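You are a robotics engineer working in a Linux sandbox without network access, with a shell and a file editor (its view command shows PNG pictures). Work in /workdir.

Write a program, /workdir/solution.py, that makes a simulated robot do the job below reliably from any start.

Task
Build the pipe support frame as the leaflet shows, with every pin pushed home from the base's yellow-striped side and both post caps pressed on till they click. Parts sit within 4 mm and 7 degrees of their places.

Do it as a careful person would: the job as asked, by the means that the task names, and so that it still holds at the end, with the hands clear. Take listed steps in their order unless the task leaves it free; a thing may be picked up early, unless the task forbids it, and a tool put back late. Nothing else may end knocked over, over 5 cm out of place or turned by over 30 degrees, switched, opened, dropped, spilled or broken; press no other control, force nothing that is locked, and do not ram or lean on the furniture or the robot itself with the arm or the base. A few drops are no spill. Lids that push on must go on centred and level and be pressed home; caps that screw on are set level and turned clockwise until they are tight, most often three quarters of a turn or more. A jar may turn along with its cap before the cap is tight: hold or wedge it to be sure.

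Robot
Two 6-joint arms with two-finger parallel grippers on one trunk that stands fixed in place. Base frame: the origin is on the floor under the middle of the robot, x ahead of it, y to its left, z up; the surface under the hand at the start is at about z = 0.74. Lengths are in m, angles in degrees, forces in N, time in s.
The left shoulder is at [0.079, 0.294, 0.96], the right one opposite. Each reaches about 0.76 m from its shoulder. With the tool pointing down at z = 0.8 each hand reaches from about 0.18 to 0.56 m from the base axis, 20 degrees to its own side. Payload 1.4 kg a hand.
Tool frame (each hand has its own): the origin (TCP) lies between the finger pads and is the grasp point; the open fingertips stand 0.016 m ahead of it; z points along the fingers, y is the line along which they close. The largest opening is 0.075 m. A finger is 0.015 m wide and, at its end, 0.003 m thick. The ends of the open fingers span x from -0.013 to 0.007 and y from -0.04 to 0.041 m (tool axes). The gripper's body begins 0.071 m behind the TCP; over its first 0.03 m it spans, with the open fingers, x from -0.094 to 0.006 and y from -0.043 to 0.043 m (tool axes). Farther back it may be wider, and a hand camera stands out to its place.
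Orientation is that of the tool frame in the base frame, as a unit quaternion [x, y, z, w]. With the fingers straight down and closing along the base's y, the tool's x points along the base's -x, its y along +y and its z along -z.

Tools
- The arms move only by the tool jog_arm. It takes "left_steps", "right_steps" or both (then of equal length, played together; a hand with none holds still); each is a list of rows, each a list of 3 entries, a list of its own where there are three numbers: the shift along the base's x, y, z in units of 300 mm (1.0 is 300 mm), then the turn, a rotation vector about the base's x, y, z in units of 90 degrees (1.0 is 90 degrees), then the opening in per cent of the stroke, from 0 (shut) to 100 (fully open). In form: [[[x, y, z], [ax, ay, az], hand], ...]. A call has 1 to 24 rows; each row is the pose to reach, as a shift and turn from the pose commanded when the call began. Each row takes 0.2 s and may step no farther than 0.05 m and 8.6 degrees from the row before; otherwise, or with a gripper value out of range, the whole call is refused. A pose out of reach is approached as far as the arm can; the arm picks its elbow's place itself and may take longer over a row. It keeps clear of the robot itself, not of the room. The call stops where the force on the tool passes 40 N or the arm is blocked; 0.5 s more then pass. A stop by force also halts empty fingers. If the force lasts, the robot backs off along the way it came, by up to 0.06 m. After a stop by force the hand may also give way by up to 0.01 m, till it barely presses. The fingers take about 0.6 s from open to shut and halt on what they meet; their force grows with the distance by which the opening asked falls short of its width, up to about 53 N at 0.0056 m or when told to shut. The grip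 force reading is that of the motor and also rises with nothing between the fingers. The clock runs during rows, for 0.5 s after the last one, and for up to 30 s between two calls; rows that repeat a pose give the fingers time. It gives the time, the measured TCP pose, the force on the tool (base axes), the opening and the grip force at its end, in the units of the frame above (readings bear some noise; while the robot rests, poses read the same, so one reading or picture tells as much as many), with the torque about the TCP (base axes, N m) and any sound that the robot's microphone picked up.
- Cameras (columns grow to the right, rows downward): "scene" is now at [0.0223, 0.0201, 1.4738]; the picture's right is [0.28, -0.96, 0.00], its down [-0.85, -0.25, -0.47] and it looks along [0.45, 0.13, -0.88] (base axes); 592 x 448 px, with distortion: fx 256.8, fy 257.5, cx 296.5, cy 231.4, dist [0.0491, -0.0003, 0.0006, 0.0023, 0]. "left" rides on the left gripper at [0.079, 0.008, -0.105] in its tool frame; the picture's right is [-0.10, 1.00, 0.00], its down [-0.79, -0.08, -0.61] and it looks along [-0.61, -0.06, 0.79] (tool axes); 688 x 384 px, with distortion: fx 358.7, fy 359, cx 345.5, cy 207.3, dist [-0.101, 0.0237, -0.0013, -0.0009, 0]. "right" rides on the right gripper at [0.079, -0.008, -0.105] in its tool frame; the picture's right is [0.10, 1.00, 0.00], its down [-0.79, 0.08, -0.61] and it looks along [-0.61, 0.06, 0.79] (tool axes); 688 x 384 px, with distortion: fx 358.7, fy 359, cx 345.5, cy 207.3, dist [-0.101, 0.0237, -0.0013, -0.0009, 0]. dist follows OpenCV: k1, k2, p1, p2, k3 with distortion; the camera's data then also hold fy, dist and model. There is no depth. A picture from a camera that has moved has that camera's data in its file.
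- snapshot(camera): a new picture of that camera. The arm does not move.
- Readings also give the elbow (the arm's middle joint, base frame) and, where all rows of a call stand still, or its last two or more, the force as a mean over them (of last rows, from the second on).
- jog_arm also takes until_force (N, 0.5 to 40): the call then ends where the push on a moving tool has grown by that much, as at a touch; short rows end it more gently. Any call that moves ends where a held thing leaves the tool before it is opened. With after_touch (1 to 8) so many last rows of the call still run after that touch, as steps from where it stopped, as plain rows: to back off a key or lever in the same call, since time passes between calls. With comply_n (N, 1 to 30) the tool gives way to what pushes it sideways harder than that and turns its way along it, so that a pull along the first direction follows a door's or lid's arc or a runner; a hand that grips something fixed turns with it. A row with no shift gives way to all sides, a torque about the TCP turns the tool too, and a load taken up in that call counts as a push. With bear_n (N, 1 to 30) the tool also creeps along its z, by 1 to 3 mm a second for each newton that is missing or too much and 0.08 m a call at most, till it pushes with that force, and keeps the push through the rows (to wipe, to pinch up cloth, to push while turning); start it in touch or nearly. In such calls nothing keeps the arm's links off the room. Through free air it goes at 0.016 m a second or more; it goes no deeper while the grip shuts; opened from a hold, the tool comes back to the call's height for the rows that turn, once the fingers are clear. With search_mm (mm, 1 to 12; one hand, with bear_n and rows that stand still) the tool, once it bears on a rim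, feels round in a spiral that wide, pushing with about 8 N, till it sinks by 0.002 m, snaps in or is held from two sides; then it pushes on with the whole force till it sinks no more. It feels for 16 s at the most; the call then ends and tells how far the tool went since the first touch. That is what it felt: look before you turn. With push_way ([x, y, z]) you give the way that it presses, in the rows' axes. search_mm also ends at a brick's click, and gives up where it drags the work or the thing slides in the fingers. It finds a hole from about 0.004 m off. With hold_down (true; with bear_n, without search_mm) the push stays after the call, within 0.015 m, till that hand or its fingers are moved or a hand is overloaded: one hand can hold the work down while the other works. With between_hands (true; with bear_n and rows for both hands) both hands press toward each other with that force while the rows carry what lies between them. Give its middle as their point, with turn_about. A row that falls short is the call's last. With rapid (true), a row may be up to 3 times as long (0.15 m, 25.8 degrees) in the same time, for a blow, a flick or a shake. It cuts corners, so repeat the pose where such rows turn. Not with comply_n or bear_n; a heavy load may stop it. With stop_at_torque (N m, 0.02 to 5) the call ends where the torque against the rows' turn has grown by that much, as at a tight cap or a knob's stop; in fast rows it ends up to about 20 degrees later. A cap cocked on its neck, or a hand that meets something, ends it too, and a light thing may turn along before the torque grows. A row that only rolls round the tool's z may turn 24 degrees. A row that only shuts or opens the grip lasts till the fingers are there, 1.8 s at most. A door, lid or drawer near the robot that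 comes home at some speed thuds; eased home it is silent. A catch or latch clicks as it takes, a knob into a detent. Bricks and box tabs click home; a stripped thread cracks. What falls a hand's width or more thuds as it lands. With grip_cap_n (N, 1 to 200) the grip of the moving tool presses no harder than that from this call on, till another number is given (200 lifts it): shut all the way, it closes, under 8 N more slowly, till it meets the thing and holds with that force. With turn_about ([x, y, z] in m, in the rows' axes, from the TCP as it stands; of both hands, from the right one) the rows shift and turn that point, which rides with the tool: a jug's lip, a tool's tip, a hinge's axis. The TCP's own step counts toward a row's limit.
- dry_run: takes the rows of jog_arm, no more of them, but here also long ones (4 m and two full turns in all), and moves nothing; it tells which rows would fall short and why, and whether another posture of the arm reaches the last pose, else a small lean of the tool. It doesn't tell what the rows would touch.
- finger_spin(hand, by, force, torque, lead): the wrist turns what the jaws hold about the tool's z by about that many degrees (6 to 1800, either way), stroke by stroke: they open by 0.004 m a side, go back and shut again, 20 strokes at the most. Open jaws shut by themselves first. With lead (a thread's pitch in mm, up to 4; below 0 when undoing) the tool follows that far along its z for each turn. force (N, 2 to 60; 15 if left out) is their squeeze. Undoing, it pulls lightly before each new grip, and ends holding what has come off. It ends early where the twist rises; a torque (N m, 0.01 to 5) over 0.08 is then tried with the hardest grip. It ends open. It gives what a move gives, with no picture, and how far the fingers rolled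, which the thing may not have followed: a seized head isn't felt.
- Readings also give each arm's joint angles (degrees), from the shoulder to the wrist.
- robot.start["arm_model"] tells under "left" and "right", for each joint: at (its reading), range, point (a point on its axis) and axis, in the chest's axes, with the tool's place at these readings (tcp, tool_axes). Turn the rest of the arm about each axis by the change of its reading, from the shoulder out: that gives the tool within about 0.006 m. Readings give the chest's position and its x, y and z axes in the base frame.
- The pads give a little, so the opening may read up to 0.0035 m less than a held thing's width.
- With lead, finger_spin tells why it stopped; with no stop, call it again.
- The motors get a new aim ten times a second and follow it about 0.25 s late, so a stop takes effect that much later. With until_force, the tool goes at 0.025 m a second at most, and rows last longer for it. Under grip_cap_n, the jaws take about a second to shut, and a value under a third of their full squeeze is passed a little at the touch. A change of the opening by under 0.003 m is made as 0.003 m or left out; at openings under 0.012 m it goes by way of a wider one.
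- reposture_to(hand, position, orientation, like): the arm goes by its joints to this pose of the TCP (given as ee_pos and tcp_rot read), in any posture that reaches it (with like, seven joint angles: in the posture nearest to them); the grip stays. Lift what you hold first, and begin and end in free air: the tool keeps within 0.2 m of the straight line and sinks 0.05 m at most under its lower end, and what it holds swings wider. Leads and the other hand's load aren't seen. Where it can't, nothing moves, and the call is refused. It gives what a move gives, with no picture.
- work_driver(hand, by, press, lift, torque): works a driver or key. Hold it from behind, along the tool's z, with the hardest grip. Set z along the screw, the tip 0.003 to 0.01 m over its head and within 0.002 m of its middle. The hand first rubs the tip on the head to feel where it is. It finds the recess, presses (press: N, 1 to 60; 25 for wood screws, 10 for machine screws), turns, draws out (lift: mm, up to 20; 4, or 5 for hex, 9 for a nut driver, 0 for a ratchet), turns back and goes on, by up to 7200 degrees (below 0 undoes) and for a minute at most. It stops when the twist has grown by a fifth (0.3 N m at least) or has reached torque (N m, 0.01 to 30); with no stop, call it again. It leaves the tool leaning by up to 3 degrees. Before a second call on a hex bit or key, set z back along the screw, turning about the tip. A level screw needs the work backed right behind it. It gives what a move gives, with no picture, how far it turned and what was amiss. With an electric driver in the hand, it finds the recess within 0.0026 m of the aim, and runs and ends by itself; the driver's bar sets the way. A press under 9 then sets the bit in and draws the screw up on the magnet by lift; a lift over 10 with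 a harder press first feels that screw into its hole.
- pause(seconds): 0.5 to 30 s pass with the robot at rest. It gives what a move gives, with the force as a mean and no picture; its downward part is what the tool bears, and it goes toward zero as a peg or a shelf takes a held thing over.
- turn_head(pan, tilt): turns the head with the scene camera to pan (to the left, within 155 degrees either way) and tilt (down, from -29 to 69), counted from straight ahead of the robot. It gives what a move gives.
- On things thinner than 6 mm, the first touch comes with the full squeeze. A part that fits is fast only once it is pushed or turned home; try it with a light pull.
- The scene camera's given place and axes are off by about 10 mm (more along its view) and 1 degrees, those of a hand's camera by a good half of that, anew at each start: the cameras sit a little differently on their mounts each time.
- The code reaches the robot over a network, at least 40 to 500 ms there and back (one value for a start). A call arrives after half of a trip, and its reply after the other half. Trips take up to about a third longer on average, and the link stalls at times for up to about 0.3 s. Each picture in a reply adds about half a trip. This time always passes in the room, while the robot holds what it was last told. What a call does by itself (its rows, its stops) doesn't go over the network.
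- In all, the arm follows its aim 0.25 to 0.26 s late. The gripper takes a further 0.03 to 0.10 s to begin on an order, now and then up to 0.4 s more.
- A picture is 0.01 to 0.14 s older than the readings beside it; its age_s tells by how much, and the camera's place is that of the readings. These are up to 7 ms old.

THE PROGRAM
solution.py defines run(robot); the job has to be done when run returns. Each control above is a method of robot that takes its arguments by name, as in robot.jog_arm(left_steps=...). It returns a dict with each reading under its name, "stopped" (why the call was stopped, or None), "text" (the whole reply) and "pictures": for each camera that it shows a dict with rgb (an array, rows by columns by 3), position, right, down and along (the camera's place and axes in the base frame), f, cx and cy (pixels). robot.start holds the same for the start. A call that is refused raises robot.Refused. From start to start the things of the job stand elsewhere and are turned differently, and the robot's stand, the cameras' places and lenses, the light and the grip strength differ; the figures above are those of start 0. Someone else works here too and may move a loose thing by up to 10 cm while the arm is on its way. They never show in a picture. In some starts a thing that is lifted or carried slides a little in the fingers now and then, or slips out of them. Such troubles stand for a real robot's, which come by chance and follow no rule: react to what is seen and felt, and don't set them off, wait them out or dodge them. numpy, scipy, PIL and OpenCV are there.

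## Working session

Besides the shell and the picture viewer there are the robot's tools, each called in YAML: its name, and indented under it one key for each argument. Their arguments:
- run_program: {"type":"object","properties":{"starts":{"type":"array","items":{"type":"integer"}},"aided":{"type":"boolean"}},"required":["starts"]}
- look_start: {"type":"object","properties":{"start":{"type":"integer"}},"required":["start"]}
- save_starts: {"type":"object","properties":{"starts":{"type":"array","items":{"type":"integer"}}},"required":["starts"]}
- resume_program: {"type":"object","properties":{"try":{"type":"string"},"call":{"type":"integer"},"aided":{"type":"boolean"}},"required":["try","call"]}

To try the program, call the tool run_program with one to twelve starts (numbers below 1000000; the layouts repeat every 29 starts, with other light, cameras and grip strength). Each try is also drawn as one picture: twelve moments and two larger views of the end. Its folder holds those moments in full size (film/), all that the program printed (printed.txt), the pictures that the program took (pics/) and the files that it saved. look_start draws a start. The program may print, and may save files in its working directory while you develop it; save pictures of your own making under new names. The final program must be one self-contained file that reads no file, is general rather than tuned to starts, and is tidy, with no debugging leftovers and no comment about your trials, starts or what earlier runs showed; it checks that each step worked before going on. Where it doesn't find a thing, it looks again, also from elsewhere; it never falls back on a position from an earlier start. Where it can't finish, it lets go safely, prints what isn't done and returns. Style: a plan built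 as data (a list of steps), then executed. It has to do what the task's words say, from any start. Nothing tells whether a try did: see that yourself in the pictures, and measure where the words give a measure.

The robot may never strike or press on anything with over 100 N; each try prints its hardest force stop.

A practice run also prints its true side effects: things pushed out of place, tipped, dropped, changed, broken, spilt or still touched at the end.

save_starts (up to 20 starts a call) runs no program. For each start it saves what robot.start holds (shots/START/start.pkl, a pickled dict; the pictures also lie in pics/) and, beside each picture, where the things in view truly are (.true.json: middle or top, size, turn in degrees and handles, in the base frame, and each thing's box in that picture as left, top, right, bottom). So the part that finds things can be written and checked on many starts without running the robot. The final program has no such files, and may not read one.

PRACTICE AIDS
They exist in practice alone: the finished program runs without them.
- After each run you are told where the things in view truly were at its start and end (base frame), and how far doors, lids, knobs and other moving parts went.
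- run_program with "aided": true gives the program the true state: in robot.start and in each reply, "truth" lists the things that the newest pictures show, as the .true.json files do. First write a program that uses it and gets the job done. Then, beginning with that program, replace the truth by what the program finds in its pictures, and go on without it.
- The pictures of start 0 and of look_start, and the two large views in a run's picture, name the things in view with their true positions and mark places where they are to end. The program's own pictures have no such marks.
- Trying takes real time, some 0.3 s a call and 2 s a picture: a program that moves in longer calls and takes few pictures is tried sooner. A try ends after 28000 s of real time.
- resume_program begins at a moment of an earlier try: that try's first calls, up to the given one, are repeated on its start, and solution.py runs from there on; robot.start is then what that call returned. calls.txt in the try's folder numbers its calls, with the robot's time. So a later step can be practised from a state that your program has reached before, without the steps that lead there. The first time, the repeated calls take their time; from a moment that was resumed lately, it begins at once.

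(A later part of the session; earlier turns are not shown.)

```bash
cd /workdir; wc -l src/* tools/*; cat /tmp/short.py
```

```text
   108 src/10_geom.py
   126 src/20_shape.py
   166 src/25_parts.py
   113 src/27_robot.py
   179 src/30_fit.py
    74 src/40_belief.py
    67 src/45_space.py
   228 src/50_arm.py
   229 src/55_bench.py
   167 src/60_grips.py
     5 src/65_survey.py
   175 src/70_handle.py
   160 src/75_base.py
   357 src/78_build.py
    49 src/85_plan.py
    30 tools/aided.py
     2 tools/build.sh
    15 tools/cal1.py
    41 tools/cal2.py
    60 tools/cal3.py
    10 tools/crop.py
    23 tools/dev.py
    77 tools/dims.py
    39 tools/dims2.py
    36 tools/dims3.py
    15 tools/dims4.py
    45 tools/explib.py
    52 tools/fing.py
    42 tools/kin.py
    22 tools/lay.py
    16 tools/lg.py
     2 tools/mk.sh
    13 tools/mont.py
   280 tools/old_70_build.txt
    24 tools/show.py
    11 tools/sim.py
    24 tools/stiff.py
    12 tools/t1.py
    10 tools/t2.py
    12 tools/t3.py
     6 tools/t4.py
    90 tools/tail.py
    11 tools/top.py
  3223 total
_plan=make_plan
def make_plan(b,s): return _plan(b,s)[:2]+[Step('park',b.let_go),Step('again',s.look_round)]
```

```bash
cd /workdir; cat src/10_geom.py src/20_shape.py src/25_parts.py src/27_robot.py
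```

```text
import itertools
from dataclasses import dataclass, field
from functools import lru_cache, partial

import cv2
import numpy as np
from scipy.linalg import block_diag
from scipy.sparse.csgraph import dijkstra
from scipy.spatial import ConvexHull
from scipy.spatial.transform import Rotation

MM = 0.001
DEG = np.pi / 180
EX, EY, EZ = np.eye(3)


# ---------------------------------------------------------------- rigid motions

def pose(at=(0, 0, 0), turn=(0, 0, 0)):
    """4x4 pose from a position and a rotation vector (radians) or rotation matrix."""
    out = np.eye(4)
    turn = np.asarray(turn, float)
    out[:3, :3] = turn if turn.ndim == 2 else cv2.Rodrigues(turn)[0]
    out[:3, 3] = at
    return out


def shift(x=0.0, y=0.0, z=0.0):
    return pose((x, y, z))


def spin(axis, degrees):
    return pose(turn=axis * degrees * DEG)


def shifts(vectors):
    """One pose for each of the vectors."""
    out = np.tile(np.eye(4), (*np.shape(vectors)[:-1], 1, 1))
    out[..., :3, 3] = vectors
    return out


def inverse(p):
    out = p.copy()
    out[..., :3, :3] = np.swapaxes(p[..., :3, :3], -1, -2)
    out[..., :3, 3:] = -out[..., :3, :3] @ p[..., :3, 3:]
    return out


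def apply(p, points):
    return np.asarray(points, float) @ p[:3, :3].T + p[:3, 3]


def rotvec(matrix):
    return Rotation.from_matrix(matrix[:3, :3]).as_rotvec()


def nudge(p, step):
    """Pose p moved by a small step (shift, rotation vector) in its own axes."""
    return p @ pose(step[:3], step[3:])


def step_between(a, b):
    """The step for which nudge(a, step) is b."""
    d = inverse(a) @ b
    return np.r_[d[:3, 3], rotvec(d)]


def gap(a, b):
    """Distance (m) and angle (degrees) between two poses."""
    d = step_between(a, b)
    return np.linalg.norm(d[:3]), np.linalg.norm(d[3:]) / DEG


def line_between(a, b, mm, degrees):
    """Poses from a (left out) straight to b, no farther apart than mm and degrees."""
    distance, angle = gap(a, b)
    count = int(max(1, np.ceil(distance / MM / mm), np.ceil(angle / degrees)))
    step = step_between(a, b)
    return np.array([nudge(a, step * (i + 1) / count) for i in range(count)])


def adjoint(p):
    """Turns a small step in p's own axes into the same step in its parent's axes."""
    out = np.zeros((6, 6))
    out[:3, :3] = out[3:, 3:] = p[:3, :3]
    out[:3, 3:] = np.cross(p[:3, 3], p[:3, :3].T).T
    return out


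def spread(mm, degrees):
    """Covariance of a pose from its standard deviations along and about its axes."""
    return np.diag(np.r_[np.broadcast_to(mm, 3) * MM, np.broadcast_to(degrees, 3) * DEG] ** 2)


def unit(v):
    v = np.asarray(v, float)
    return v / np.maximum(np.linalg.norm(v, axis=-1, keepdims=True), 1e-12)


def heading(p):
    """Direction of a pose's x axis about the vertical, in degrees."""
    return np.arctan2(p[1, 0], p[0, 0]) / DEG


def wrap(degrees, period=360.0):
    return (degrees + period / 2) % period - period / 2


# ---------------------------------------------------------------- shapes

ANY, DARKER, REDDER, BLUER, YELLOWER = range(5)
CUES = np.array([[0, 0, 0], [-.58, -.58, -.58], [1.2, -1.2, 0], [-1.0, 0, 1.0], [.6, .6, -1.2]])


class Solid:
    """A convex body that hides what lies behind it."""

    def __init__(self, corners):
        self.corners = np.asarray(corners, float)
        self.planes = np.unique(ConvexHull(self.corners).equations.round(7), axis=0)

    def hides(self, eye, points, margin):
        """Which of the sight lines from eye to the points pass through the body grown by margin."""
        normals, offsets = self.planes[:, :3], self.planes[:, 3] - margin
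        start = normals @ eye + offsets
        slope = (points - eye) @ normals.T
        slope[np.abs(slope) < 1e-12] = 1e-12
        t = -start / slope
        enter = np.where(slope < 0, t, 0).max(axis=1)
        leave = np.where(slope > 0, t, 1).min(axis=1)
        return enter < np.minimum(leave, 1)


def box(x, y, z):
    """Solid between the given pairs of limits, in mm."""
    return Solid(np.array(list(itertools.product(x, y, z))) * MM)


def beads(a, b, pitch):
    """Points from a to b, both included, no farther apart than pitch."""
    return np.linspace(a, b, 1 + int(np.ceil(np.linalg.norm(np.subtract(b, a)) / pitch)))


def box_edges(limits, pitch):
    corners = np.array(list(itertools.product(*limits)), float)
    pairs = [(a, b) for a, b in itertools.combinations(corners, 2) if np.count_nonzero(a - b) == 1]
    return np.unique(np.vstack([beads(a, b, pitch) for a, b in pairs]), axis=0)


class Shape:
    """A thing's bulk (boxes to keep clear of), its solids, and points along its edges. The builders take mm.

    Every edge point has a tangent, the normals of the two faces that meet there, a rounding
    radius, a colour cue that holds towards the inside, and a name for the edge it lies on.
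    """

    SHARP, DECAL, BARREL = range(3)

    def __init__(self, pitch, *bulk):
        self.pitch = pitch
        self.bulk = np.array(bulk, float).reshape(-1, 3, 2) * MM
        self.skin = np.vstack([np.zeros((0, 3))] + [box_edges(limits, 14 * MM) for limits in self.bulk])
        self.solids = []
        self.rows = np.zeros((0, 16))
        self.edge_count = 0

    def _add(self, points, tangents, first, second, radius, cue, kind):
        n = len(points)
        columns = [np.asarray(points) * MM] + [np.broadcast_to(v, (n, 3)) for v in (tangents, first, second)]
        extra = np.broadcast_to([radius * MM, cue, kind, self.edge_count], (n, 4))
        self.rows = np.vstack([self.rows, np.hstack(columns + [extra])])
        self.edge_count += 1

    def line(self, a, b, first, second, radius=0.0, cue=ANY, kind=SHARP):
        a, b = np.array(a, float), np.array(b, float)
        n = max(2, int(round(np.linalg.norm(b - a) / self.pitch)))
        t = (np.arange(n) + 1.0) / (n + 1)
        self._add(a + t[:, None] * (b - a), unit(b - a), unit(first), unit(second), radius, cue, kind)

    def circle(self, centre, axis, radius, cue=ANY, kind=DECAL, slopes=(0, 90)):
        """A painted circle or a hole's rim (DECAL), or the edge between two cones (SHARP) of these slopes."""
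        u = unit(np.cross(axis, EZ if abs(axis[2]) < 0.9 else EX))
        n = max(12, int(2 * np.pi * radius / self.pitch * 1.5))
        angles = (np.arange(n)[:, None] + 0.5) * 2 * np.pi / n
        out = np.cos(angles) * u + np.sin(angles) * np.cross(axis, u)
        faces = [np.cos(slope * DEG) * axis + np.sin(slope * DEG) * out for slope in slopes]
        self._add(np.array(centre) + radius * out, np.cross(axis, out), *faces, 0, cue, kind)

    def barrel(self, a, b, radius, cue=ANY):
        """Both outlines of a cylinder."""
        for side in (-1, 1):
            self.line(a, b, side * EX, side * EX, radius, cue, self.BARREL)

    def frame(self, centre, half, z, up, outward=1, radius=0.0, cue=ANY, kind=SHARP):
        """A level rectangle where upright walls meet a face that looks up (1) or down (-1)."""
        centre, half = np.array([*centre, z], float), np.array([*np.broadcast_to(half, 2), 0])
        for way, along in ((EX, EY), (-EX, EY), (EY, EX), (-EY, EX)):
            middle = centre + way * half
            faces = (up * EZ, outward * way) if kind == self.SHARP else (outward * way, up * EZ)
            self.line(middle - along * half, middle + along * half, *faces, radius, cue, kind)

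    def uprights(self, centre, half, low, high, radius=0.0, cue=ANY):
        for sx, sy in itertools.product((-1, 1), repeat=2):
            x, y = np.array(centre) + np.array([sx, sy]) * half
            self.line((x, y, low), (x, y, high), sx * EX, sy * EY, radius, cue)

    def tube(self, centre, outer, inner, low, high):
        x, y = centre
        for s in (-1, 1):
            self.solids += [box((x + s * inner, x + s * outer), (y - outer, y + outer), (low, high)),
                            box((x - outer, x + outer), (y + s * inner, y + s * outer), (low, high))]

    def seen_from(self, eye):
        """The edge points that show from eye: places, tangents, outward ways, cues, trusts, edge names."""
        at, tangent, first, second = (self.rows[:, i:i + 3].copy() for i in (0, 3, 6, 9))
        radius, cue, kind, edge = self.rows[:, 12:].T
        sight = unit(eye - at)
        facing_first, facing_second = (sight * first).sum(1), (sight * second).sum(1)
        sharp, decal, barrel = (kind == k for k in (self.SHARP, self.DECAL, self.BARREL))
        outline = sharp & (facing_first * facing_second < 0)
        crease = sharp & (np.minimum(facing_first, facing_second) > 0.12)
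        across = unit(np.cross(tangent, sight))
        side = np.where(barrel, first[:, 0], (across * np.where(decal[:, None], second, first + second)).sum(1))
        out = across * np.sign(side)[:, None]
        axis = at - np.where(sharp, radius, 0)[:, None] * (first + second)
        at = axis + radius[:, None] * np.where(crease[:, None], unit(first + second), out)
        keep = (outline | crease | barrel | (decal & (facing_first > 0.3))) & (np.abs((tangent * sight).sum(1)) < 0.985)
        for solid in self.solids:
            keep[keep] = ~solid.hides(eye, at[keep], -0.35 * MM - 0.3 * radius[keep].max(initial=0) * ~barrel.any())
        trust = np.where(crease, np.where(radius > 0, 0.25, 0.7), 1.0)
        cue = np.where(crease, ANY, cue).astype(int)
        return at[keep], tangent[keep], out[keep], cue[keep], trust[keep], edge[keep].astype(int)


# ---------------------------------------------------------------- the parts (mm)

POST_X = 100
PLATE = 12
SOCKET_HALF, SOCKET_TOP = 19.5, 57
POST_HALF, POST_LENGTH = 15, 190
POST_HOLES = (30, 65, 100, 135, 170)
RINGED_HOLES = (65, 135)
HOLE = 4.5
PIN_HEAD, PIN_SHOULDER, PIN_TIP = -18, -8, 42
BAR_HEIGHT = 30
CRADLE_LEGS = 12
CAP_PLUG, CAP_HEIGHT = 9, 23
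LEAFLET_LENGTH, LEAFLET_LEAN = 282, 20


def square(x, half, low, high):
    return (x - half, x + half), (-half, half), (low, high)


def base_shape():
    """Origin under the plate's middle, x along it, the striped side towards -y."""
    s = Shape(4, ((-140, 140), (-55, 55), (0, PLATE)),
              *[square(x, SOCKET_HALF, PLATE, SOCKET_TOP) for x in (-POST_X, POST_X)])
    s.solids.append(box((-140, 140), (-55, 55), (2, PLATE)))
    s.frame((0, 0), (140, 55), PLATE, 1, radius=0.5)
    s.line((-140, 55, 2), (140, 55, 2), -EZ, EY, 0.5, BLUER)
    for way in (-1, 1):
        s.line((-131, -55.5, 7 + 3.5 * way), (131, -55.5, 7 + 3.5 * way), -EY, way * EZ, 0, YELLOWER, s.DECAL)
        s.line((131 * way, -55.5, 3.5), (131 * way, -55.5, 10.5), -EY, way * EX, 0, YELLOWER, s.DECAL)
    for x in (-POST_X, POST_X):
        s.line((1.4 * x, -55, 2), (1.4 * x, 55, 2), -EZ, np.sign(x) * EX, 0.5, BLUER)
        s.tube((x, 0), SOCKET_HALF, 16, PLATE, 54)
        s.tube((x, 0), SOCKET_HALF, SOCKET_HALF - 1, 54, SOCKET_TOP)
        s.frame((x, 0), SOCKET_HALF, SOCKET_TOP, 1)
        s.frame((x, 0), SOCKET_HALF, PLATE, 1)
        s.frame((x, 0), 16, 54.3, 1, -1)
        s.uprights((x, 0), SOCKET_HALF, PLATE, SOCKET_TOP)
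        for side in (-1, 1):
            s.circle((x, side * SOCKET_HALF, PLATE + POST_HOLES[0]), side * EY, HOLE)
    return s


def post_shape():
    """Origin under the foot."""
    s = Shape(3.5, square(0, POST_HALF, 0, POST_LENGTH))
    s.tube((0, 0), POST_HALF, 12.5, 3, POST_LENGTH)
    s.uprights((0, 0), POST_HALF, 6, POST_LENGTH, radius=1.5)
    s.frame((0, 0), POST_HALF, POST_LENGTH, 1)
    s.frame((0, 0), 12.5, POST_LENGTH, 1, -1)
    s.frame((0, 0), POST_HALF, 6, 1, cue=DARKER, kind=s.DECAL)
    for way, z in itertools.product((EX, -EX, EY, -EY), POST_HOLES):
        s.circle(way * POST_HALF + z * EZ, way, HOLE)
        if z in RINGED_HOLES:
            s.circle(way * POST_HALF + z * EZ, way, 8.35, REDDER)
    return s


def bar_shape():
    """Origin under the middle, x along the bar."""
    s = Shape(3.5, ((-80, 80), (-15, 15), (0, BAR_HEIGHT)), *[square(x, 20, 0, BAR_HEIGHT) for x in (-POST_X, POST_X)])
    s.solids.append(box((-80, 80), (-15, 15), (0, BAR_HEIGHT)))
    for x in (-POST_X, POST_X):
        s.tube((x, 0), 20, 16.2, 0, BAR_HEIGHT)
        s.frame((x, 0), 20, BAR_HEIGHT, 1)
        s.frame((x, 0), 16.2, BAR_HEIGHT, 1, -1)
        s.frame((x, 0), 20, 0, -1)
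        s.uprights((x, 0), 20, 0, BAR_HEIGHT)
    for side in (-1, 1):
        s.line((-80, side * 15, BAR_HEIGHT), (80, side * 15, BAR_HEIGHT), EZ, side * EY, 3)
        s.line((-80, side * 15, 0), (80, side * 15, 0), -EZ, side * EY, 3)
    for x in (-50, 0, 50):
        s.circle((x, 0, BAR_HEIGHT), EZ, HOLE, DARKER)
        for side in (-1, 1):
            s.circle((x, side * 15, BAR_HEIGHT / 2), side * EY, HOLE)
    return s


def pin_shape():
    """Origin in the middle of its length, x towards the tip."""
    s = Shape(1.5, ((-PIN_TIP, PIN_HEAD), (-8, 8), (-8, 8)), ((PIN_HEAD, PIN_TIP), (-4, 4), (-4, 4)))
    turns = np.arange(12) * np.pi / 6
    for low, high, r in ((-40, -20, 8.8), (-20, PIN_SHOULDER, 4.8), (PIN_SHOULDER, 36, 3.3)):
        s.solids.append(Solid([np.array([x, r * np.cos(t), r * np.sin(t)]) * MM for x in (low, high) for t in turns]))
    s.barrel((-40, 0, 0), (-20, 0, 0), 9, REDDER)
    s.barrel((PIN_HEAD, 0, 0), (PIN_SHOULDER, 0, 0), 4.8)
    s.barrel((PIN_SHOULDER, 0, 0), (36, 0, 0), 3.5)
    s.barrel((38, 0, 0), (40, 0, 0), 2.7)
    s.circle((-PIN_TIP, 0, 0), -EX, 7.4, REDDER, s.SHARP, (0, 50))
    s.circle((-40, 0, 0), -EX, 9, REDDER, s.SHARP, (50, 90))
    s.circle((-20, 0, 0), EX, 9, ANY, s.SHARP, (50, 90))
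    s.circle((PIN_HEAD, 0, 0), EX, 7.4, REDDER, s.SHARP, (0, 50))
    s.circle((PIN_TIP, 0, 0), EX, 1.8, ANY, s.SHARP, (0, 74))
    return s


def cradle_shape():
    """Origin under the middle, x along the bar that it straddles."""
    s = Shape(2, ((-22, 22), (-19.5, 19.5), (0, 30)))
    for a in (-1, 1):
        profile = ((0, CRADLE_LEGS), (22, CRADLE_LEGS), (22, 30), (16, 30), (0, 18.5))
        s.solids += [Solid([np.array([a * x, y, z]) * MM for y in (-19.5, 19.5) for x, z in profile]),
                     box((-22, 22), (a * 16.4, a * 19.5), (0, CRADLE_LEGS))]
        slope = unit([-a * 11.5, 0, 16])
        s.line((a * 22, -19.5, 30), (a * 22, 19.5, 30), EZ, a * EX, 0, BLUER)
        s.line((a * 16, -19.5, 30), (a * 16, 19.5, 30), EZ, slope, 0, BLUER)
        s.line((a * 22, -16, CRADLE_LEGS), (a * 22, 16, CRADLE_LEGS), -EZ, a * EX, 0, BLUER)
        s.line((-22, a * 19.5, 0), (22, a * 19.5, 0), -EZ, a * EY, 0, BLUER)
        for b in (-1, 1):
            s.line((0, b * 19.5, 18.5), (a * 16, b * 19.5, 30), slope, b * EY, 0, BLUER)
            s.line((a * 16, b * 19.5, 30), (a * 22, b * 19.5, 30), EZ, b * EY, 0, BLUER)
    s.uprights((0, 0), np.array([22, 19.5]), 0, 30, 0, BLUER)
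    return s


def cap_shape():
    """Origin under the plug."""
    s = Shape(2, square(0, 18, CAP_PLUG, CAP_HEIGHT), square(0, 12.5, 0, CAP_PLUG))
    s.solids += [box(*square(0, 17.6, CAP_PLUG + 0.4, CAP_HEIGHT - 0.4)), box(*square(0, 12, 0.5, CAP_PLUG))]
    s.frame((0, 0), 18, CAP_HEIGHT, 1, radius=1.5)
    s.frame((0, 0), 18, CAP_PLUG, -1, radius=1.5, cue=DARKER)
    s.uprights((0, 0), 18, CAP_PLUG, CAP_HEIGHT, 1.5, DARKER)
    s.frame((0, 0), 12.5, 0, -1, radius=2, cue=DARKER)
    s.uprights((0, 0), 12.5, 1, CAP_PLUG, 0, DARKER)
    return s


def rack_shape():
    """Origin on the table under the middle pin, x towards the pins' tips."""
    blocks = ((-47.5, 47.5), (-83, 83), (0, 5)), ((-36, -22), (-70, 70), (5, 14)), ((10, 22), (-70, 70), (5, 24))
    s = Shape(4, *blocks)
    s.solids += [box(*limits) for limits in blocks[:2]]
    s.frame((0, 0), (47.5, 83), 5, 1)
    for x, y in itertools.product((-41.5, 41.5), (-76, 76)):
        s.circle((x, y, 5.5), EZ, 4, BLUER)
    return s


def holder_shape():
    """Origin under the middle."""
    s = Shape(3, square(0, 34, 0, 5), square(0, 21, 5, 36))
    s.solids.append(box(*square(0, 34, 0, 5)))
    s.tube((0, 0), 21, 18, 5, 36)
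    s.frame((0, 0), 34, 5, 1)
    s.frame((0, 0), 21, 36, 1)
    s.frame((0, 0), 18, 36, 1, -1)
    for x, y in itertools.product((-28, 28), repeat=2):
        s.circle((x, y, 5.5), EZ, 4, BLUER)
    return s


def leaflet_shape():
    """Origin in the middle of the sheet's lower edge, z up the sheet, its back towards x."""
    sheet = (0, 4), (-210, 210), (0, LEAFLET_LENGTH)
    s = Shape(6, sheet)
    s.solids.append(box(*sheet))
    corners = [(0, -210, 0), (0, -210, LEAFLET_LENGTH), (0, 210, LEAFLET_LENGTH), (0, 210, 0)]
    for a, b, out in zip(corners, corners[1:] + corners[:1], (-EY, EZ, EY, -EZ)):
        s.line(a, b, -EX, out, kind=s.DECAL)
    return s


SHAPES = {"base": base_shape(), "post": post_shape(), "bar": bar_shape(), "pin": pin_shape(),
          "cradle": cradle_shape(), "cap": cap_shape(), "rack": rack_shape(), "holder": holder_shape(),
          "leaflet": leaflet_shape()}


# ---------------------------------------------------------------- the robot's build (mm)

TABLE = 0.74
STROKE = 75
DOWN = spin(EY, 180)
REST = np.array([0, 0, 90, 0, 90, 0])
JOINT_LOW = np.array([-120, -60, 22, -88, 15, -118])
JOINT_HIGH = np.array([120, 118, 175, 88, 165, 118])
LEVERS = np.array([0.45, 0.45, 0.38, 0.28, 0.2, 0.14]) * DEG
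STIFFNESS = np.array([4.7, 6, 6, 0.3, 0.3, 0.3])
FREE_LAG = np.array([0.5, 0.8, 1, 2.2, 2.2, 1.2])
MOUNTS = {"left": pose(np.array([79.25, 7.56, -105.39]) * MM, np.array([-28.46, -31.33, 91.77]) * DEG),
          "right": pose(np.array([79.25, -7.71, -103.74]) * MM, np.array([-30.57, -27.7, 81.12]) * DEG)}
FINGER_PROFILE = ((7, 16), (-3, 16), (-55, -30), (-94, -38), (-94, -56), (7, -56))
GRIPPER_BODY = (-94, 7), (-44, 44), (-88, -55)
# Limbs as (joint that carries it, end, end, radius), with the arm at rest and its shoulder on y = 0.
LIMBS = ((1, (80, 0, 1000), (80, 0, 1224), 50), (2, (80, 0, 1224), (140, 0, 1284), 50),
         (2, (140, 0, 1284), (325, 0, 1284), 42), (3, (325, 0, 1290), (399, 0, 1345), 38),
         (4, (395, 0, 1284), (420, 0, 1284), 36), (5, (420, 0, 1284), (462, 0, 1284), 30),
         (5, (452, 0, 1250), (452, 0, 1175), 11), (5, (460, -6, 1161), (460, 6, 1161), 16))
# The robot's stand, its camera pole, the table top and the room's bounds, in m.
ROOM = np.array([((-0.3, 0.162), (-0.44, 0.44), (0.78, 0.86)), ((-0.07, 0.01), (-0.04, 0.04), (0.86, 1.6)),
                 ((-0.07, 0.08), (-0.09, 0.09), (1.38, 1.6)), ((-1, 2), (-2, 2), (0, TABLE)),
                 ((0.9, 2), (-2, 2), (0, 2)), ((-1, 2), (0.9, 2), (0, 2)), ((-1, 2), (-2, -0.85), (0, 2))])
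STAND = box(*ROOM[0] / MM)


def tool_turn(yaw, pitch):
    """The tool pointing down, then pitched forward and turned about the vertical."""
    return spin(EZ, yaw) @ spin(EY, -pitch) @ DOWN


def rest_frames(side):
    """The six joints' frames (z along the axis) and the tool's, with the arm at rest; side is 1 for the left."""
    points = (60, 0, 960), (80, 0, 960), (80, 0, 1224), (325, 0, 1284), (399, 0, 1284), (399, 0, 1284), (565.3, 0, 1240)
    turns = (spin(EX, 90 + 90 * side), *[spin(EX, -90)] * 3, spin(EX, 90 - 90 * side), spin(EY, -90 * side), spin(EY, 90))
    return np.array([shift(y=0.3 * side) @ shift(*np.array(p) * MM) @ t for p, t in zip(points, turns)])


def chain(links, joints):
    """The frames of the six joints and of the tool, for each row of joint angles."""
    angles = (np.atleast_2d(joints) - REST) * DEG
    turns = np.tile(np.eye(4), (len(angles), 6, 1, 1))
    turns[..., 0, 0] = turns[..., 1, 1] = np.cos(angles)
    turns[..., 1, 0], turns[..., 0, 1] = np.sin(angles), -np.sin(angles)
    frames = [np.eye(4)]
    for j in range(6):
        frames.append(frames[-1] @ links[j] @ turns[:, j])
    return np.stack(frames[1:] + [frames[-1] @ links[6]], axis=1)


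def joints_for(side, tools):
    """Joint angles of the flawless arm for each tool pose; out of reach, the arm is stretched."""
    x, z = tools[:, :3, 0], tools[:, :3, 2]
    wrist = tools[:, :3, 3] - 0.1663 * z - 0.044 * x - [0.06, 0.3 * side, 0.96]
    out = unit(wrist * [1, 1, 0])
    pitch = np.arctan2(-z[:, 2], (z * out).sum(1))
    sideways = np.arcsin(np.clip((z * np.cross(EZ, out)).sum(1), -1, 1))
    r, v = (wrist * out).sum(1) - 0.02 - 0.074 * np.cos(pitch), wrist[:, 2] + 0.074 * np.sin(pitch)
    upper, fore = 0.264, np.hypot(0.245, 0.06)
    bend = np.arccos(np.clip((r * r + v * v - upper ** 2 - fore ** 2) / (2 * upper * fore), -1, 1))
    shoulder = np.arctan2(r, v) - np.arctan2(fore * np.sin(bend), upper + fore * np.cos(bend))
    elbow = bend + np.arctan2(0.06, 0.245)
    level = -np.sin(pitch)[:, None] * out - np.cos(pitch)[:, None] * EZ
    roll = np.arctan2((x * np.cross(z, level)).sum(1), (x * level).sum(1))
    return np.column_stack([-side * np.arctan2(out[:, 1], out[:, 0]), shoulder, elbow,
                            pitch - shoulder - elbow + np.pi / 2, np.pi / 2 + side * sideways, -side * roll]) / DEG


def joint_slack(joints):
    return np.minimum(joints - JOINT_LOW, JOINT_HIGH - joints).min(axis=-1)


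def finger_thickness(z):
    return np.interp(z, (-56, -46, -14, 16), (27, 22, 8, 3))


def hand_skin(opening):
    """Points all over the fingers and the gripper's body, in tool axes."""
    rim = np.vstack([beads(a, b, 8 if max(a[1], b[1]) > 0 else 14)[1:]
                     for a, b in zip(FINGER_PROFILE, FINGER_PROFILE[1:] + FINGER_PROFILE[:1])])
    x, z = np.vstack([rim, [(-5, 0), (-10, -15), (-25, -18), (-10, -35), (-30, -35)]]).T
    fingers = [np.column_stack([x, side * (opening / 2 + depth * finger_thickness(z)), z])
               for side in (-1, 1) for depth in (0, 1)]
    return np.vstack(fingers + [box_edges(GRIPPER_BODY, 18), [(x, 0, -55) for x in range(-80, 0, 16)]]) * MM


@lru_cache(maxsize=None)
def hand_shape(opening):
    """The fingers as their own camera sees them, in tool axes."""
    s = Shape(2.5, ((-24, 7), (-opening / 2 - 8, opening / 2 + 8), (-3, 16)),
              ((-60, 7), (-opening / 2 - 16, opening / 2 + 16), (-30, -3)),
              ((-94, 7), (-opening / 2 - 27, opening / 2 + 27), (-56, -30)), GRIPPER_BODY)
    for side in (-1, 1):
        tip_out, tip_in, back, slope, knee, root = (
            np.array([x, side * (y + opening / 2), z]) for x, y, z in
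            ((6.04, 2.9, 14.15), (6.04, 0.12, 14.15), (-5.8, -0.36, 12.63), (-40.19, 1.43, -25), (6.79, 7.37, -14),
             (6.62, 21.04, -46)))
        for a, b, out in ((tip_out, knee, side * EY), (knee, root, side * EY), (back, slope, -side * EY),
                          (tip_in, back, -side * EY), (tip_in, tip_out, (0.8, 0, 0.6))):
            s.line(a, b, (0.6, 0, -0.8), out, cue=DARKER, kind=s.DECAL)
    return s


@lru_cache(maxsize=None)
def hand_solids(opening):
    tip = ((7, 16), (-4, 16), (7, -14), (-37, -14))
    wedge = ((7, -14), (-37, -14), (-56, -30), (7, -56), (-56, -56))
    heel = ((-50, -29), (-94, -37), (-94, -56), (-50, -56))
    return [Solid([np.array([x, side * (opening / 2 + y), z]) * MM for x, z in piece for y in (0, finger_thickness(z))])
            for side in (-1, 1) for piece in (tip, wedge, heel)] + [box(*GRIPPER_BODY)]
```

```bash
cd /workdir; cat src/30_fit.py src/40_belief.py src/45_space.py
```

```text
# ---------------------------------------------------------------- fitting shapes to pictures

class Picture:
    """A camera's picture, with the lens model and the solids that stand in the way."""

    def __init__(self, data, arm=None):
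        self.arm = arm
        self.rgb = np.ascontiguousarray(data["rgb"])
        self.smooth = cv2.GaussianBlur(self.rgb.astype(np.float32), (0, 0), 0.6)
        self.size = np.array(self.rgb.shape[1::-1])
        self.focal = np.array([data["f"], data.get("fy", data["f"])])
        self.centre = np.array([data["cx"], data["cy"]]) - 0.5
        self.dist = np.array(data.get("dist", np.zeros(5)), float)
        axes = np.column_stack([data["right"], data["down"], data["along"]])
        self.given = pose(data["position"], Rotation.from_matrix(axes).as_matrix())
        self.blockers = []

    def project(self, points):
        depth = np.maximum(points[..., 2], 1e-3)
        x, y = points[..., 0] / depth, points[..., 1] / depth
        k1, k2, p1, p2, k3 = self.dist
        r2 = np.minimum(x * x + y * y, 4.0)
        radial = 1 + r2 * (k1 + r2 * (k2 + r2 * k3))
        return np.stack([x * radial + 2 * p1 * x * y + p2 * (r2 + 2 * x * x),
                         y * radial + 2 * p2 * x * y + p1 * (r2 + 2 * y * y)], axis=-1) * self.focal + self.centre

    def rays(self, pixels):
        matrix = np.array([[self.focal[0], 0, self.centre[0]], [0, self.focal[1], self.centre[1]], [0, 0, 1]])
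        flat = cv2.undistortPoints(np.asarray(pixels, float).reshape(-1, 1, 2), matrix, self.dist)[:, 0]
        return np.column_stack([flat, np.ones(len(flat))])

    def shows(self, points, border=4):
        """Which points (camera axes) lie in the picture with nothing known in front of them."""
        pixels = self.project(points)
        keep = (points[:, 2] > 0.02) & (pixels > border).all(1) & (pixels < self.size - 1 - border).all(1)
        for place, solids, margin in self.blockers:
            back = inverse(place)
            local = apply(back, points)
            for solid in solids:
                keep[keep] = ~solid.hides(back[:3, 3], local[keep], margin)
        return keep

    def sample(self, pixels, image=None):
        image = self.smooth if image is None else image
        pixels = pixels.astype(np.float32)
        return cv2.remap(image, pixels[..., 0], pixels[..., 1], cv2.INTER_LINEAR, borderMode=cv2.BORDER_REPLICATE)


class Outline:
    """The edges of a shape as they would show in a picture with the shape at `place` (camera axes)."""

    def __init__(self, picture, shape, place):
        at, tangent, out, cue, trust, edge = shape.seen_from(inverse(place)[:3, 3])
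        keep = picture.shows(apply(place, at))
        self.share = keep.mean() if len(keep) else 0.0
        self.picture, self.place = picture, place
        self.at, self.cue, self.trust, self.edge = at[keep], cue[keep], trust[keep], edge[keep]
        self.pixels = self.pixels_at(place)
        along = unit(picture.project(apply(place, self.at + 1e-4 * tangent[keep])) - self.pixels)
        self.normal = along[:, ::-1] * [1, -1]
        outward = picture.project(apply(place, self.at + 1e-4 * out[keep])) - self.pixels
        self.normal *= np.where((outward * self.normal).sum(1) < 0, -1, 1)[:, None]
        self.flaw = 0.25 ** 2 + (0.15 * MM * picture.focal[0] / apply(place, self.at)[:, 2]) ** 2
        self.weight = self.trust / (0.5 ** 2 + self.flaw * np.bincount(self.edge)[self.edge] / 2)

    def pixels_at(self, place):
        return self.picture.project(apply(place, self.at))

    def offsets(self, place):
        """How far each point moves along its normal, in pixels, if the shape stands at place."""
        return ((self.pixels_at(place) - self.pixels) * self.normal).sum(1)

    def jacobian(self):
        return np.column_stack([self.offsets(nudge(self.place, 1e-5 * e)) for e in np.eye(6)]) / 1e-5

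    def profiles(self, reach):
        """Edge strength (about 1 for a plain edge) along each point's normal, every half pixel."""
        steps = np.arange(-reach - 0.5, reach + 1, 0.5)
        line = self.pixels[:, None] + steps[None, :, None] * self.normal[:, None]
        along = self.normal[:, None, ::-1] * [1, -1]
        before, middle, after = (self.picture.sample(line + k * along) for k in (-1.5, 0, 1.5))
        colour = (before + middle + after) / 3
        inward = colour[:, :-2] - colour[:, 2:]
        cued = np.maximum((inward * CUES[self.cue][:, None]).sum(2), 0)
        slope = np.where(self.cue[:, None] == ANY, np.linalg.norm(inward, axis=2), cued)
        askew = np.linalg.norm(after - before, axis=2)[:, 1:-1] / 3
        straight = slope ** 2 / (slope ** 2 + 2 * askew ** 2 + 1e-6)
        scale = 3.0 + 0.05 * colour[:, 1:-1].mean(2)
        return steps[1:-1], slope, slope * straight / scale

    def candidates(self, reach, count=4):
        """The strongest edges across each point: their offsets in pixels and their merits in 0..1."""
        steps, slope, strength = self.profiles(reach)
        low, mid, high = slope[:, :-2], slope[:, 1:-1], slope[:, 2:]
        peaks = np.where((mid >= low) & (mid > high), strength[:, 1:-1], 0)
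        where = steps[1:-1] + 0.25 * (high - low) / np.maximum(2 * mid - low - high, 1e-6)
        best = np.argsort(-peaks, axis=1)[:, :count]
        peaks = np.take_along_axis(peaks, best, 1)
        merit = peaks ** 2 / (peaks ** 2 + 0.6 ** 2) * (peaks / (peaks[:, :1] + 1e-6)) ** 0.25
        return np.where(peaks > 0, np.take_along_axis(where, best, 1), 1e3), merit


@dataclass
class Fit:
    """A fitted pose, what the picture says about it (info, pull), and the share of its edges that show."""
    place: np.ndarray
    info: np.ndarray = field(default_factory=lambda: np.zeros((6, 6)))
    pull: np.ndarray = field(default_factory=lambda: np.zeros(6))
    support: float = 0.0
    points: int = 0
    surprise: float = 0.0

    @property
    def worth(self):
        return self.support - 0.004 * self.surprise


def settle(picture, shape, start, prior, cov, reaches=(6, 3, 2.5)):
    """Draws a shape's edges onto the picture's, from `start`, against a prior belief (prior, cov).

    Blur and glare make outlines swell or shrink, so a seventh unknown stands for that.
    """
    place = start
    for reach in reaches:
        outline = Outline(picture, shape, place)
        if len(outline.at) < 8:
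            return Fit(start)
        found, merit = outline.candidates(reach)
        jacobian = np.column_stack([outline.jacobian(), outline.trust == 1])
        stiffness = np.linalg.inv(block_diag(cov, outline.flaw.mean()))
        back, step = np.r_[step_between(place, prior), 0], np.zeros(7)
        leeway = np.minimum((jacobian[:, :6] @ cov * jacobian[:, :6]).sum(1, keepdims=True), reach ** 2 / 4 - 1)
        for part in (1, 0.5, 0.25, 0.1, 0, 0):
            match = merit * np.exp(-0.5 * (found - (jacobian @ step)[:, None]) ** 2 / (0.8 ** 2 + part * leeway))
            share = match / (match.sum(1, keepdims=True) + 0.15)
            info = (jacobian.T * (outline.weight * share.sum(1))) @ jacobian
            pull = jacobian.T @ (outline.weight * (share * np.where(share > 0, found, 0)).sum(1))
            step = np.linalg.solve(info + stiffness, pull + stiffness @ back)
        place = nudge(place, step[:6])
    hits = (merit * np.exp(-0.5 * (found - (jacobian @ step)[:, None]) ** 2)).max(1)
    off = step_between(prior, place)
    swell = info[:6, 6] / (info[6, 6] + stiffness[6, 6])
    info, pull = info[:6, :6] - np.outer(swell, info[6, :6]), pull[:6] - swell * pull[6]
    return Fit(place, info, pull - info @ step[:6], np.average(hits, weights=outline.trust), len(hits),
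               off @ stiffness[:6, :6] @ off)


def fit(picture, shape, prior, cov, tries=3):
    """Finds a shape near where it is believed to be (camera axes), anywhere within that belief."""
    outline = Outline(picture, shape, prior)
    if len(outline.at) < 8:
        return Fit(prior)
    root = np.linalg.cholesky(cov)
    moves = outline.jacobian() @ root
    _, sizes, ways = np.linalg.svd(moves / np.sqrt(len(moves)), full_matrices=False)
    if sizes[0] < 1.2:
        return settle(picture, shape, prior, prior, cov)
    reach = int(np.clip(3.5 * np.linalg.norm(moves, axis=1).max(), 6, 70))
    steps, _, strength = outline.profiles(reach)
    merit = (strength ** 2 / (strength ** 2 + 1.0)).astype(np.float32)
    rng = np.random.default_rng(0)
    draws = np.vstack([np.zeros(6), rng.normal(size=(2500, 6)) * 1.3 * np.minimum(sizes / 2, 1)]) @ ways
    rows = np.arange(len(moves))
    for blur in np.geomspace(max(sizes[0] / 3, 1.0), 1.0, 4):
        soft = cv2.GaussianBlur(cv2.dilate(merit, np.ones((1, 2 * int(blur) + 1))), (0, 1), 2 * blur)
        index = np.clip(np.rint((draws @ moves.T - steps[0]) * 2).astype(int), 0, len(steps) - 1)
        score = soft[rows, index] @ outline.trust / outline.trust.sum() - 0.003 * (draws ** 2).sum(1)
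        kept = []
        for i in np.argsort(-score)[:400]:
            if all(np.linalg.norm(ways @ (draws[i] - other) * sizes) > 1.5 * blur for other in kept):
                kept.append(draws[i])
                if len(kept) == 10:
                    break
        jitter = rng.normal(size=(120, 6)) * np.minimum(0.7 * blur / sizes, 0.6) @ ways
        draws = (np.array(kept)[:, None] + np.vstack([np.zeros(6), jitter])).reshape(-1, 6)
    fits = [settle(picture, shape, nudge(prior, root @ draw), prior, cov) for draw in kept[:tries]]
    return max(fits, key=lambda f: f.worth)


# ---------------------------------------------------------------- what is known, and how well

class Guess:
    """A pose, with how it depends on the unknowns of the belief."""

    def __init__(self, mean, slope):
        self.mean, self.slope = mean, slope

    def __matmul__(self, other):
        if isinstance(other, Guess):
            return Guess(self.mean @ other.mean, adjoint(inverse(other.mean)) @ self.slope + other.slope)
        return Guess(self.mean @ other, adjoint(inverse(other)) @ self.slope)

    def inverse(self):
        return Guess(inverse(self.mean), -adjoint(self.mean) @ self.slope)


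class Belief:
    """A Kalman filter over named poses: the flaws of the arms and cameras, and the parts' places."""

    def __init__(self):
        self.means, self.slots = {}, {}
        self.cov = np.zeros((0, 0))

    def set(self, name, mean, cov):
        if name not in self.slots:
            self.slots[name] = slice(len(self.cov), len(self.cov) + 6)
            self.cov = np.pad(self.cov, (0, 6))
        slot = self.slots[name]
        self.cov[slot, :] = self.cov[:, slot] = 0
        self.cov[slot, slot] = cov
        self.means[name] = mean

    def loosen(self, name, cov):
        self.cov[self.slots[name], self.slots[name]] += cov

    def fade(self, name, keep, cov):
        """Lets a passing error die down to the share `keep`; a new one of covariance cov takes its place."""
        slot = self.slots[name]
        self.cov[slot, :] *= keep
        self.cov[:, slot] *= keep
        self.cov[slot, slot] += (1 - keep ** 2) * cov
        self.means[name] = nudge(np.eye(4), keep * step_between(np.eye(4), self.means[name]))

    def fixed(self, mean):
        return Guess(mean, np.zeros((6, len(self.cov))))

    def __getitem__(self, name):
        guess = self.fixed(self.means[name])
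        guess.slope[:, self.slots[name]] = np.eye(6)
        return guess

    def doubt(self, guess):
        return guess.slope @ self.cov @ guess.slope.T

    def doubt_after(self, guess, slope, noise):
        """The doubt that a measurement of this slope and noise would leave."""
        across = guess.slope @ self.cov @ slope.T
        return self.doubt(guess) - across @ np.linalg.solve(slope @ self.cov @ slope.T + noise, across.T)

    def learn(self, guess, found, floor):
        """Takes in a fit of the pose that `guess` stands for; floor is the least error a fit has."""
        soften = np.linalg.inv(np.eye(6) + found.info @ floor)
        info = soften @ found.info
        pull = soften @ found.pull + info @ step_between(guess.mean, found.place)
        across = self.cov @ guess.slope.T
        gain = across @ np.linalg.inv(np.eye(6) + info @ guess.slope @ across)
        change = gain @ pull
        self.cov -= gain @ info @ across.T
        self.cov = (self.cov + self.cov.T) / 2
        for name, slot in self.slots.items():
            self.means[name] = nudge(self.means[name], change[slot])



# ---------------------------------------------------------------- keeping clear

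FAR = 0.05


class Obstacles:
    """Boxes, given as pairs of a pose and the limits of some boxes in its axes."""

    def __init__(self, bodies):
        self.into = np.concatenate([inverse(place @ shifts(bulk.mean(axis=2))) for place, bulk in bodies])[:, :3]
        self.halves = np.concatenate([np.diff(bulk)[..., 0] / 2 for _, bulk in bodies])

    @staticmethod
    def _depth(local, halves):
        over = np.abs(local) - halves
        return np.sqrt((np.maximum(over, 0) ** 2).sum(axis=-2)) + np.minimum(over.max(axis=-2), 0)

    def room(self, clouds):
        """The least distance (FAR at most) for each posture of some clouds: (frames, points, radius)."""
        least = np.full(len(clouds[0][0]), FAR)
        for frames, points, radius in clouds:
            middle = (points.min(axis=0) + points.max(axis=0)) / 2
            reach = np.linalg.norm(points - middle, axis=1).max() + radius + FAR
            near = self._depth(self.into @ (frames @ np.r_[middle, 1]).T, self.halves[..., None]) < reach
            points = np.vstack([points.T, np.ones(len(points))]).astype(np.float32)
            boxes, postures = np.nonzero(near)
            for first in range(0, len(boxes), 500):
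                b, p = boxes[first:first + 500], postures[first:first + 500]
                local = (self.into[b] @ frames[p]).astype(np.float32) @ points
                depth = self._depth(local, self.halves[b, :, None].astype(np.float32))
                np.minimum.at(least, p, depth.min(axis=1) - radius)
        return least


def joint_line(a, b, pitch):
    """Postures from a to b, both included, between which no part of the arm moves much over pitch."""
    return np.linspace(a, b, 2 + int(np.linalg.norm((b - a) * LEVERS) / pitch))


def find_route(start, goal, hints, spare, rng):
    """Corners of a short path in joint angles along which spare(postures) stays positive, or None."""
    if spare(joint_line(start, goal, 0.01)).min() > 0:
        return [goal]
    nodes = np.vstack([hints, start + rng.random((260, 1)) * (goal - start)
                       + rng.normal(size=(260, 6)) * rng.choice([8, 16, 28], size=(260, 1))])
    nodes = nodes[joint_slack(nodes) > 3]
    nodes = np.vstack([start, goal, nodes[spare(nodes) > 0]])
    lengths = np.linalg.norm((nodes[:, None] - nodes) * LEVERS, axis=2) ** 1.2 + 0.03
    checked = set()
    while len(checked) < 150:
        distance, before = dijkstra(lengths, indices=1, return_predecessors=True)
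        if np.isinf(distance[0]):
            return None
        route = [0]
        while route[-1] != 1:
            route.append(before[route[-1]])
        for a, b in zip(route, route[1:]):
            if (a, b) not in checked:
                checked.add((a, b))
                if spare(joint_line(nodes[a], nodes[b], 0.01)).min() <= 0:
                    lengths[a, b] = lengths[b, a] = np.inf
                    break
        else:
            return list(nodes[route[1:]])
    return None
```

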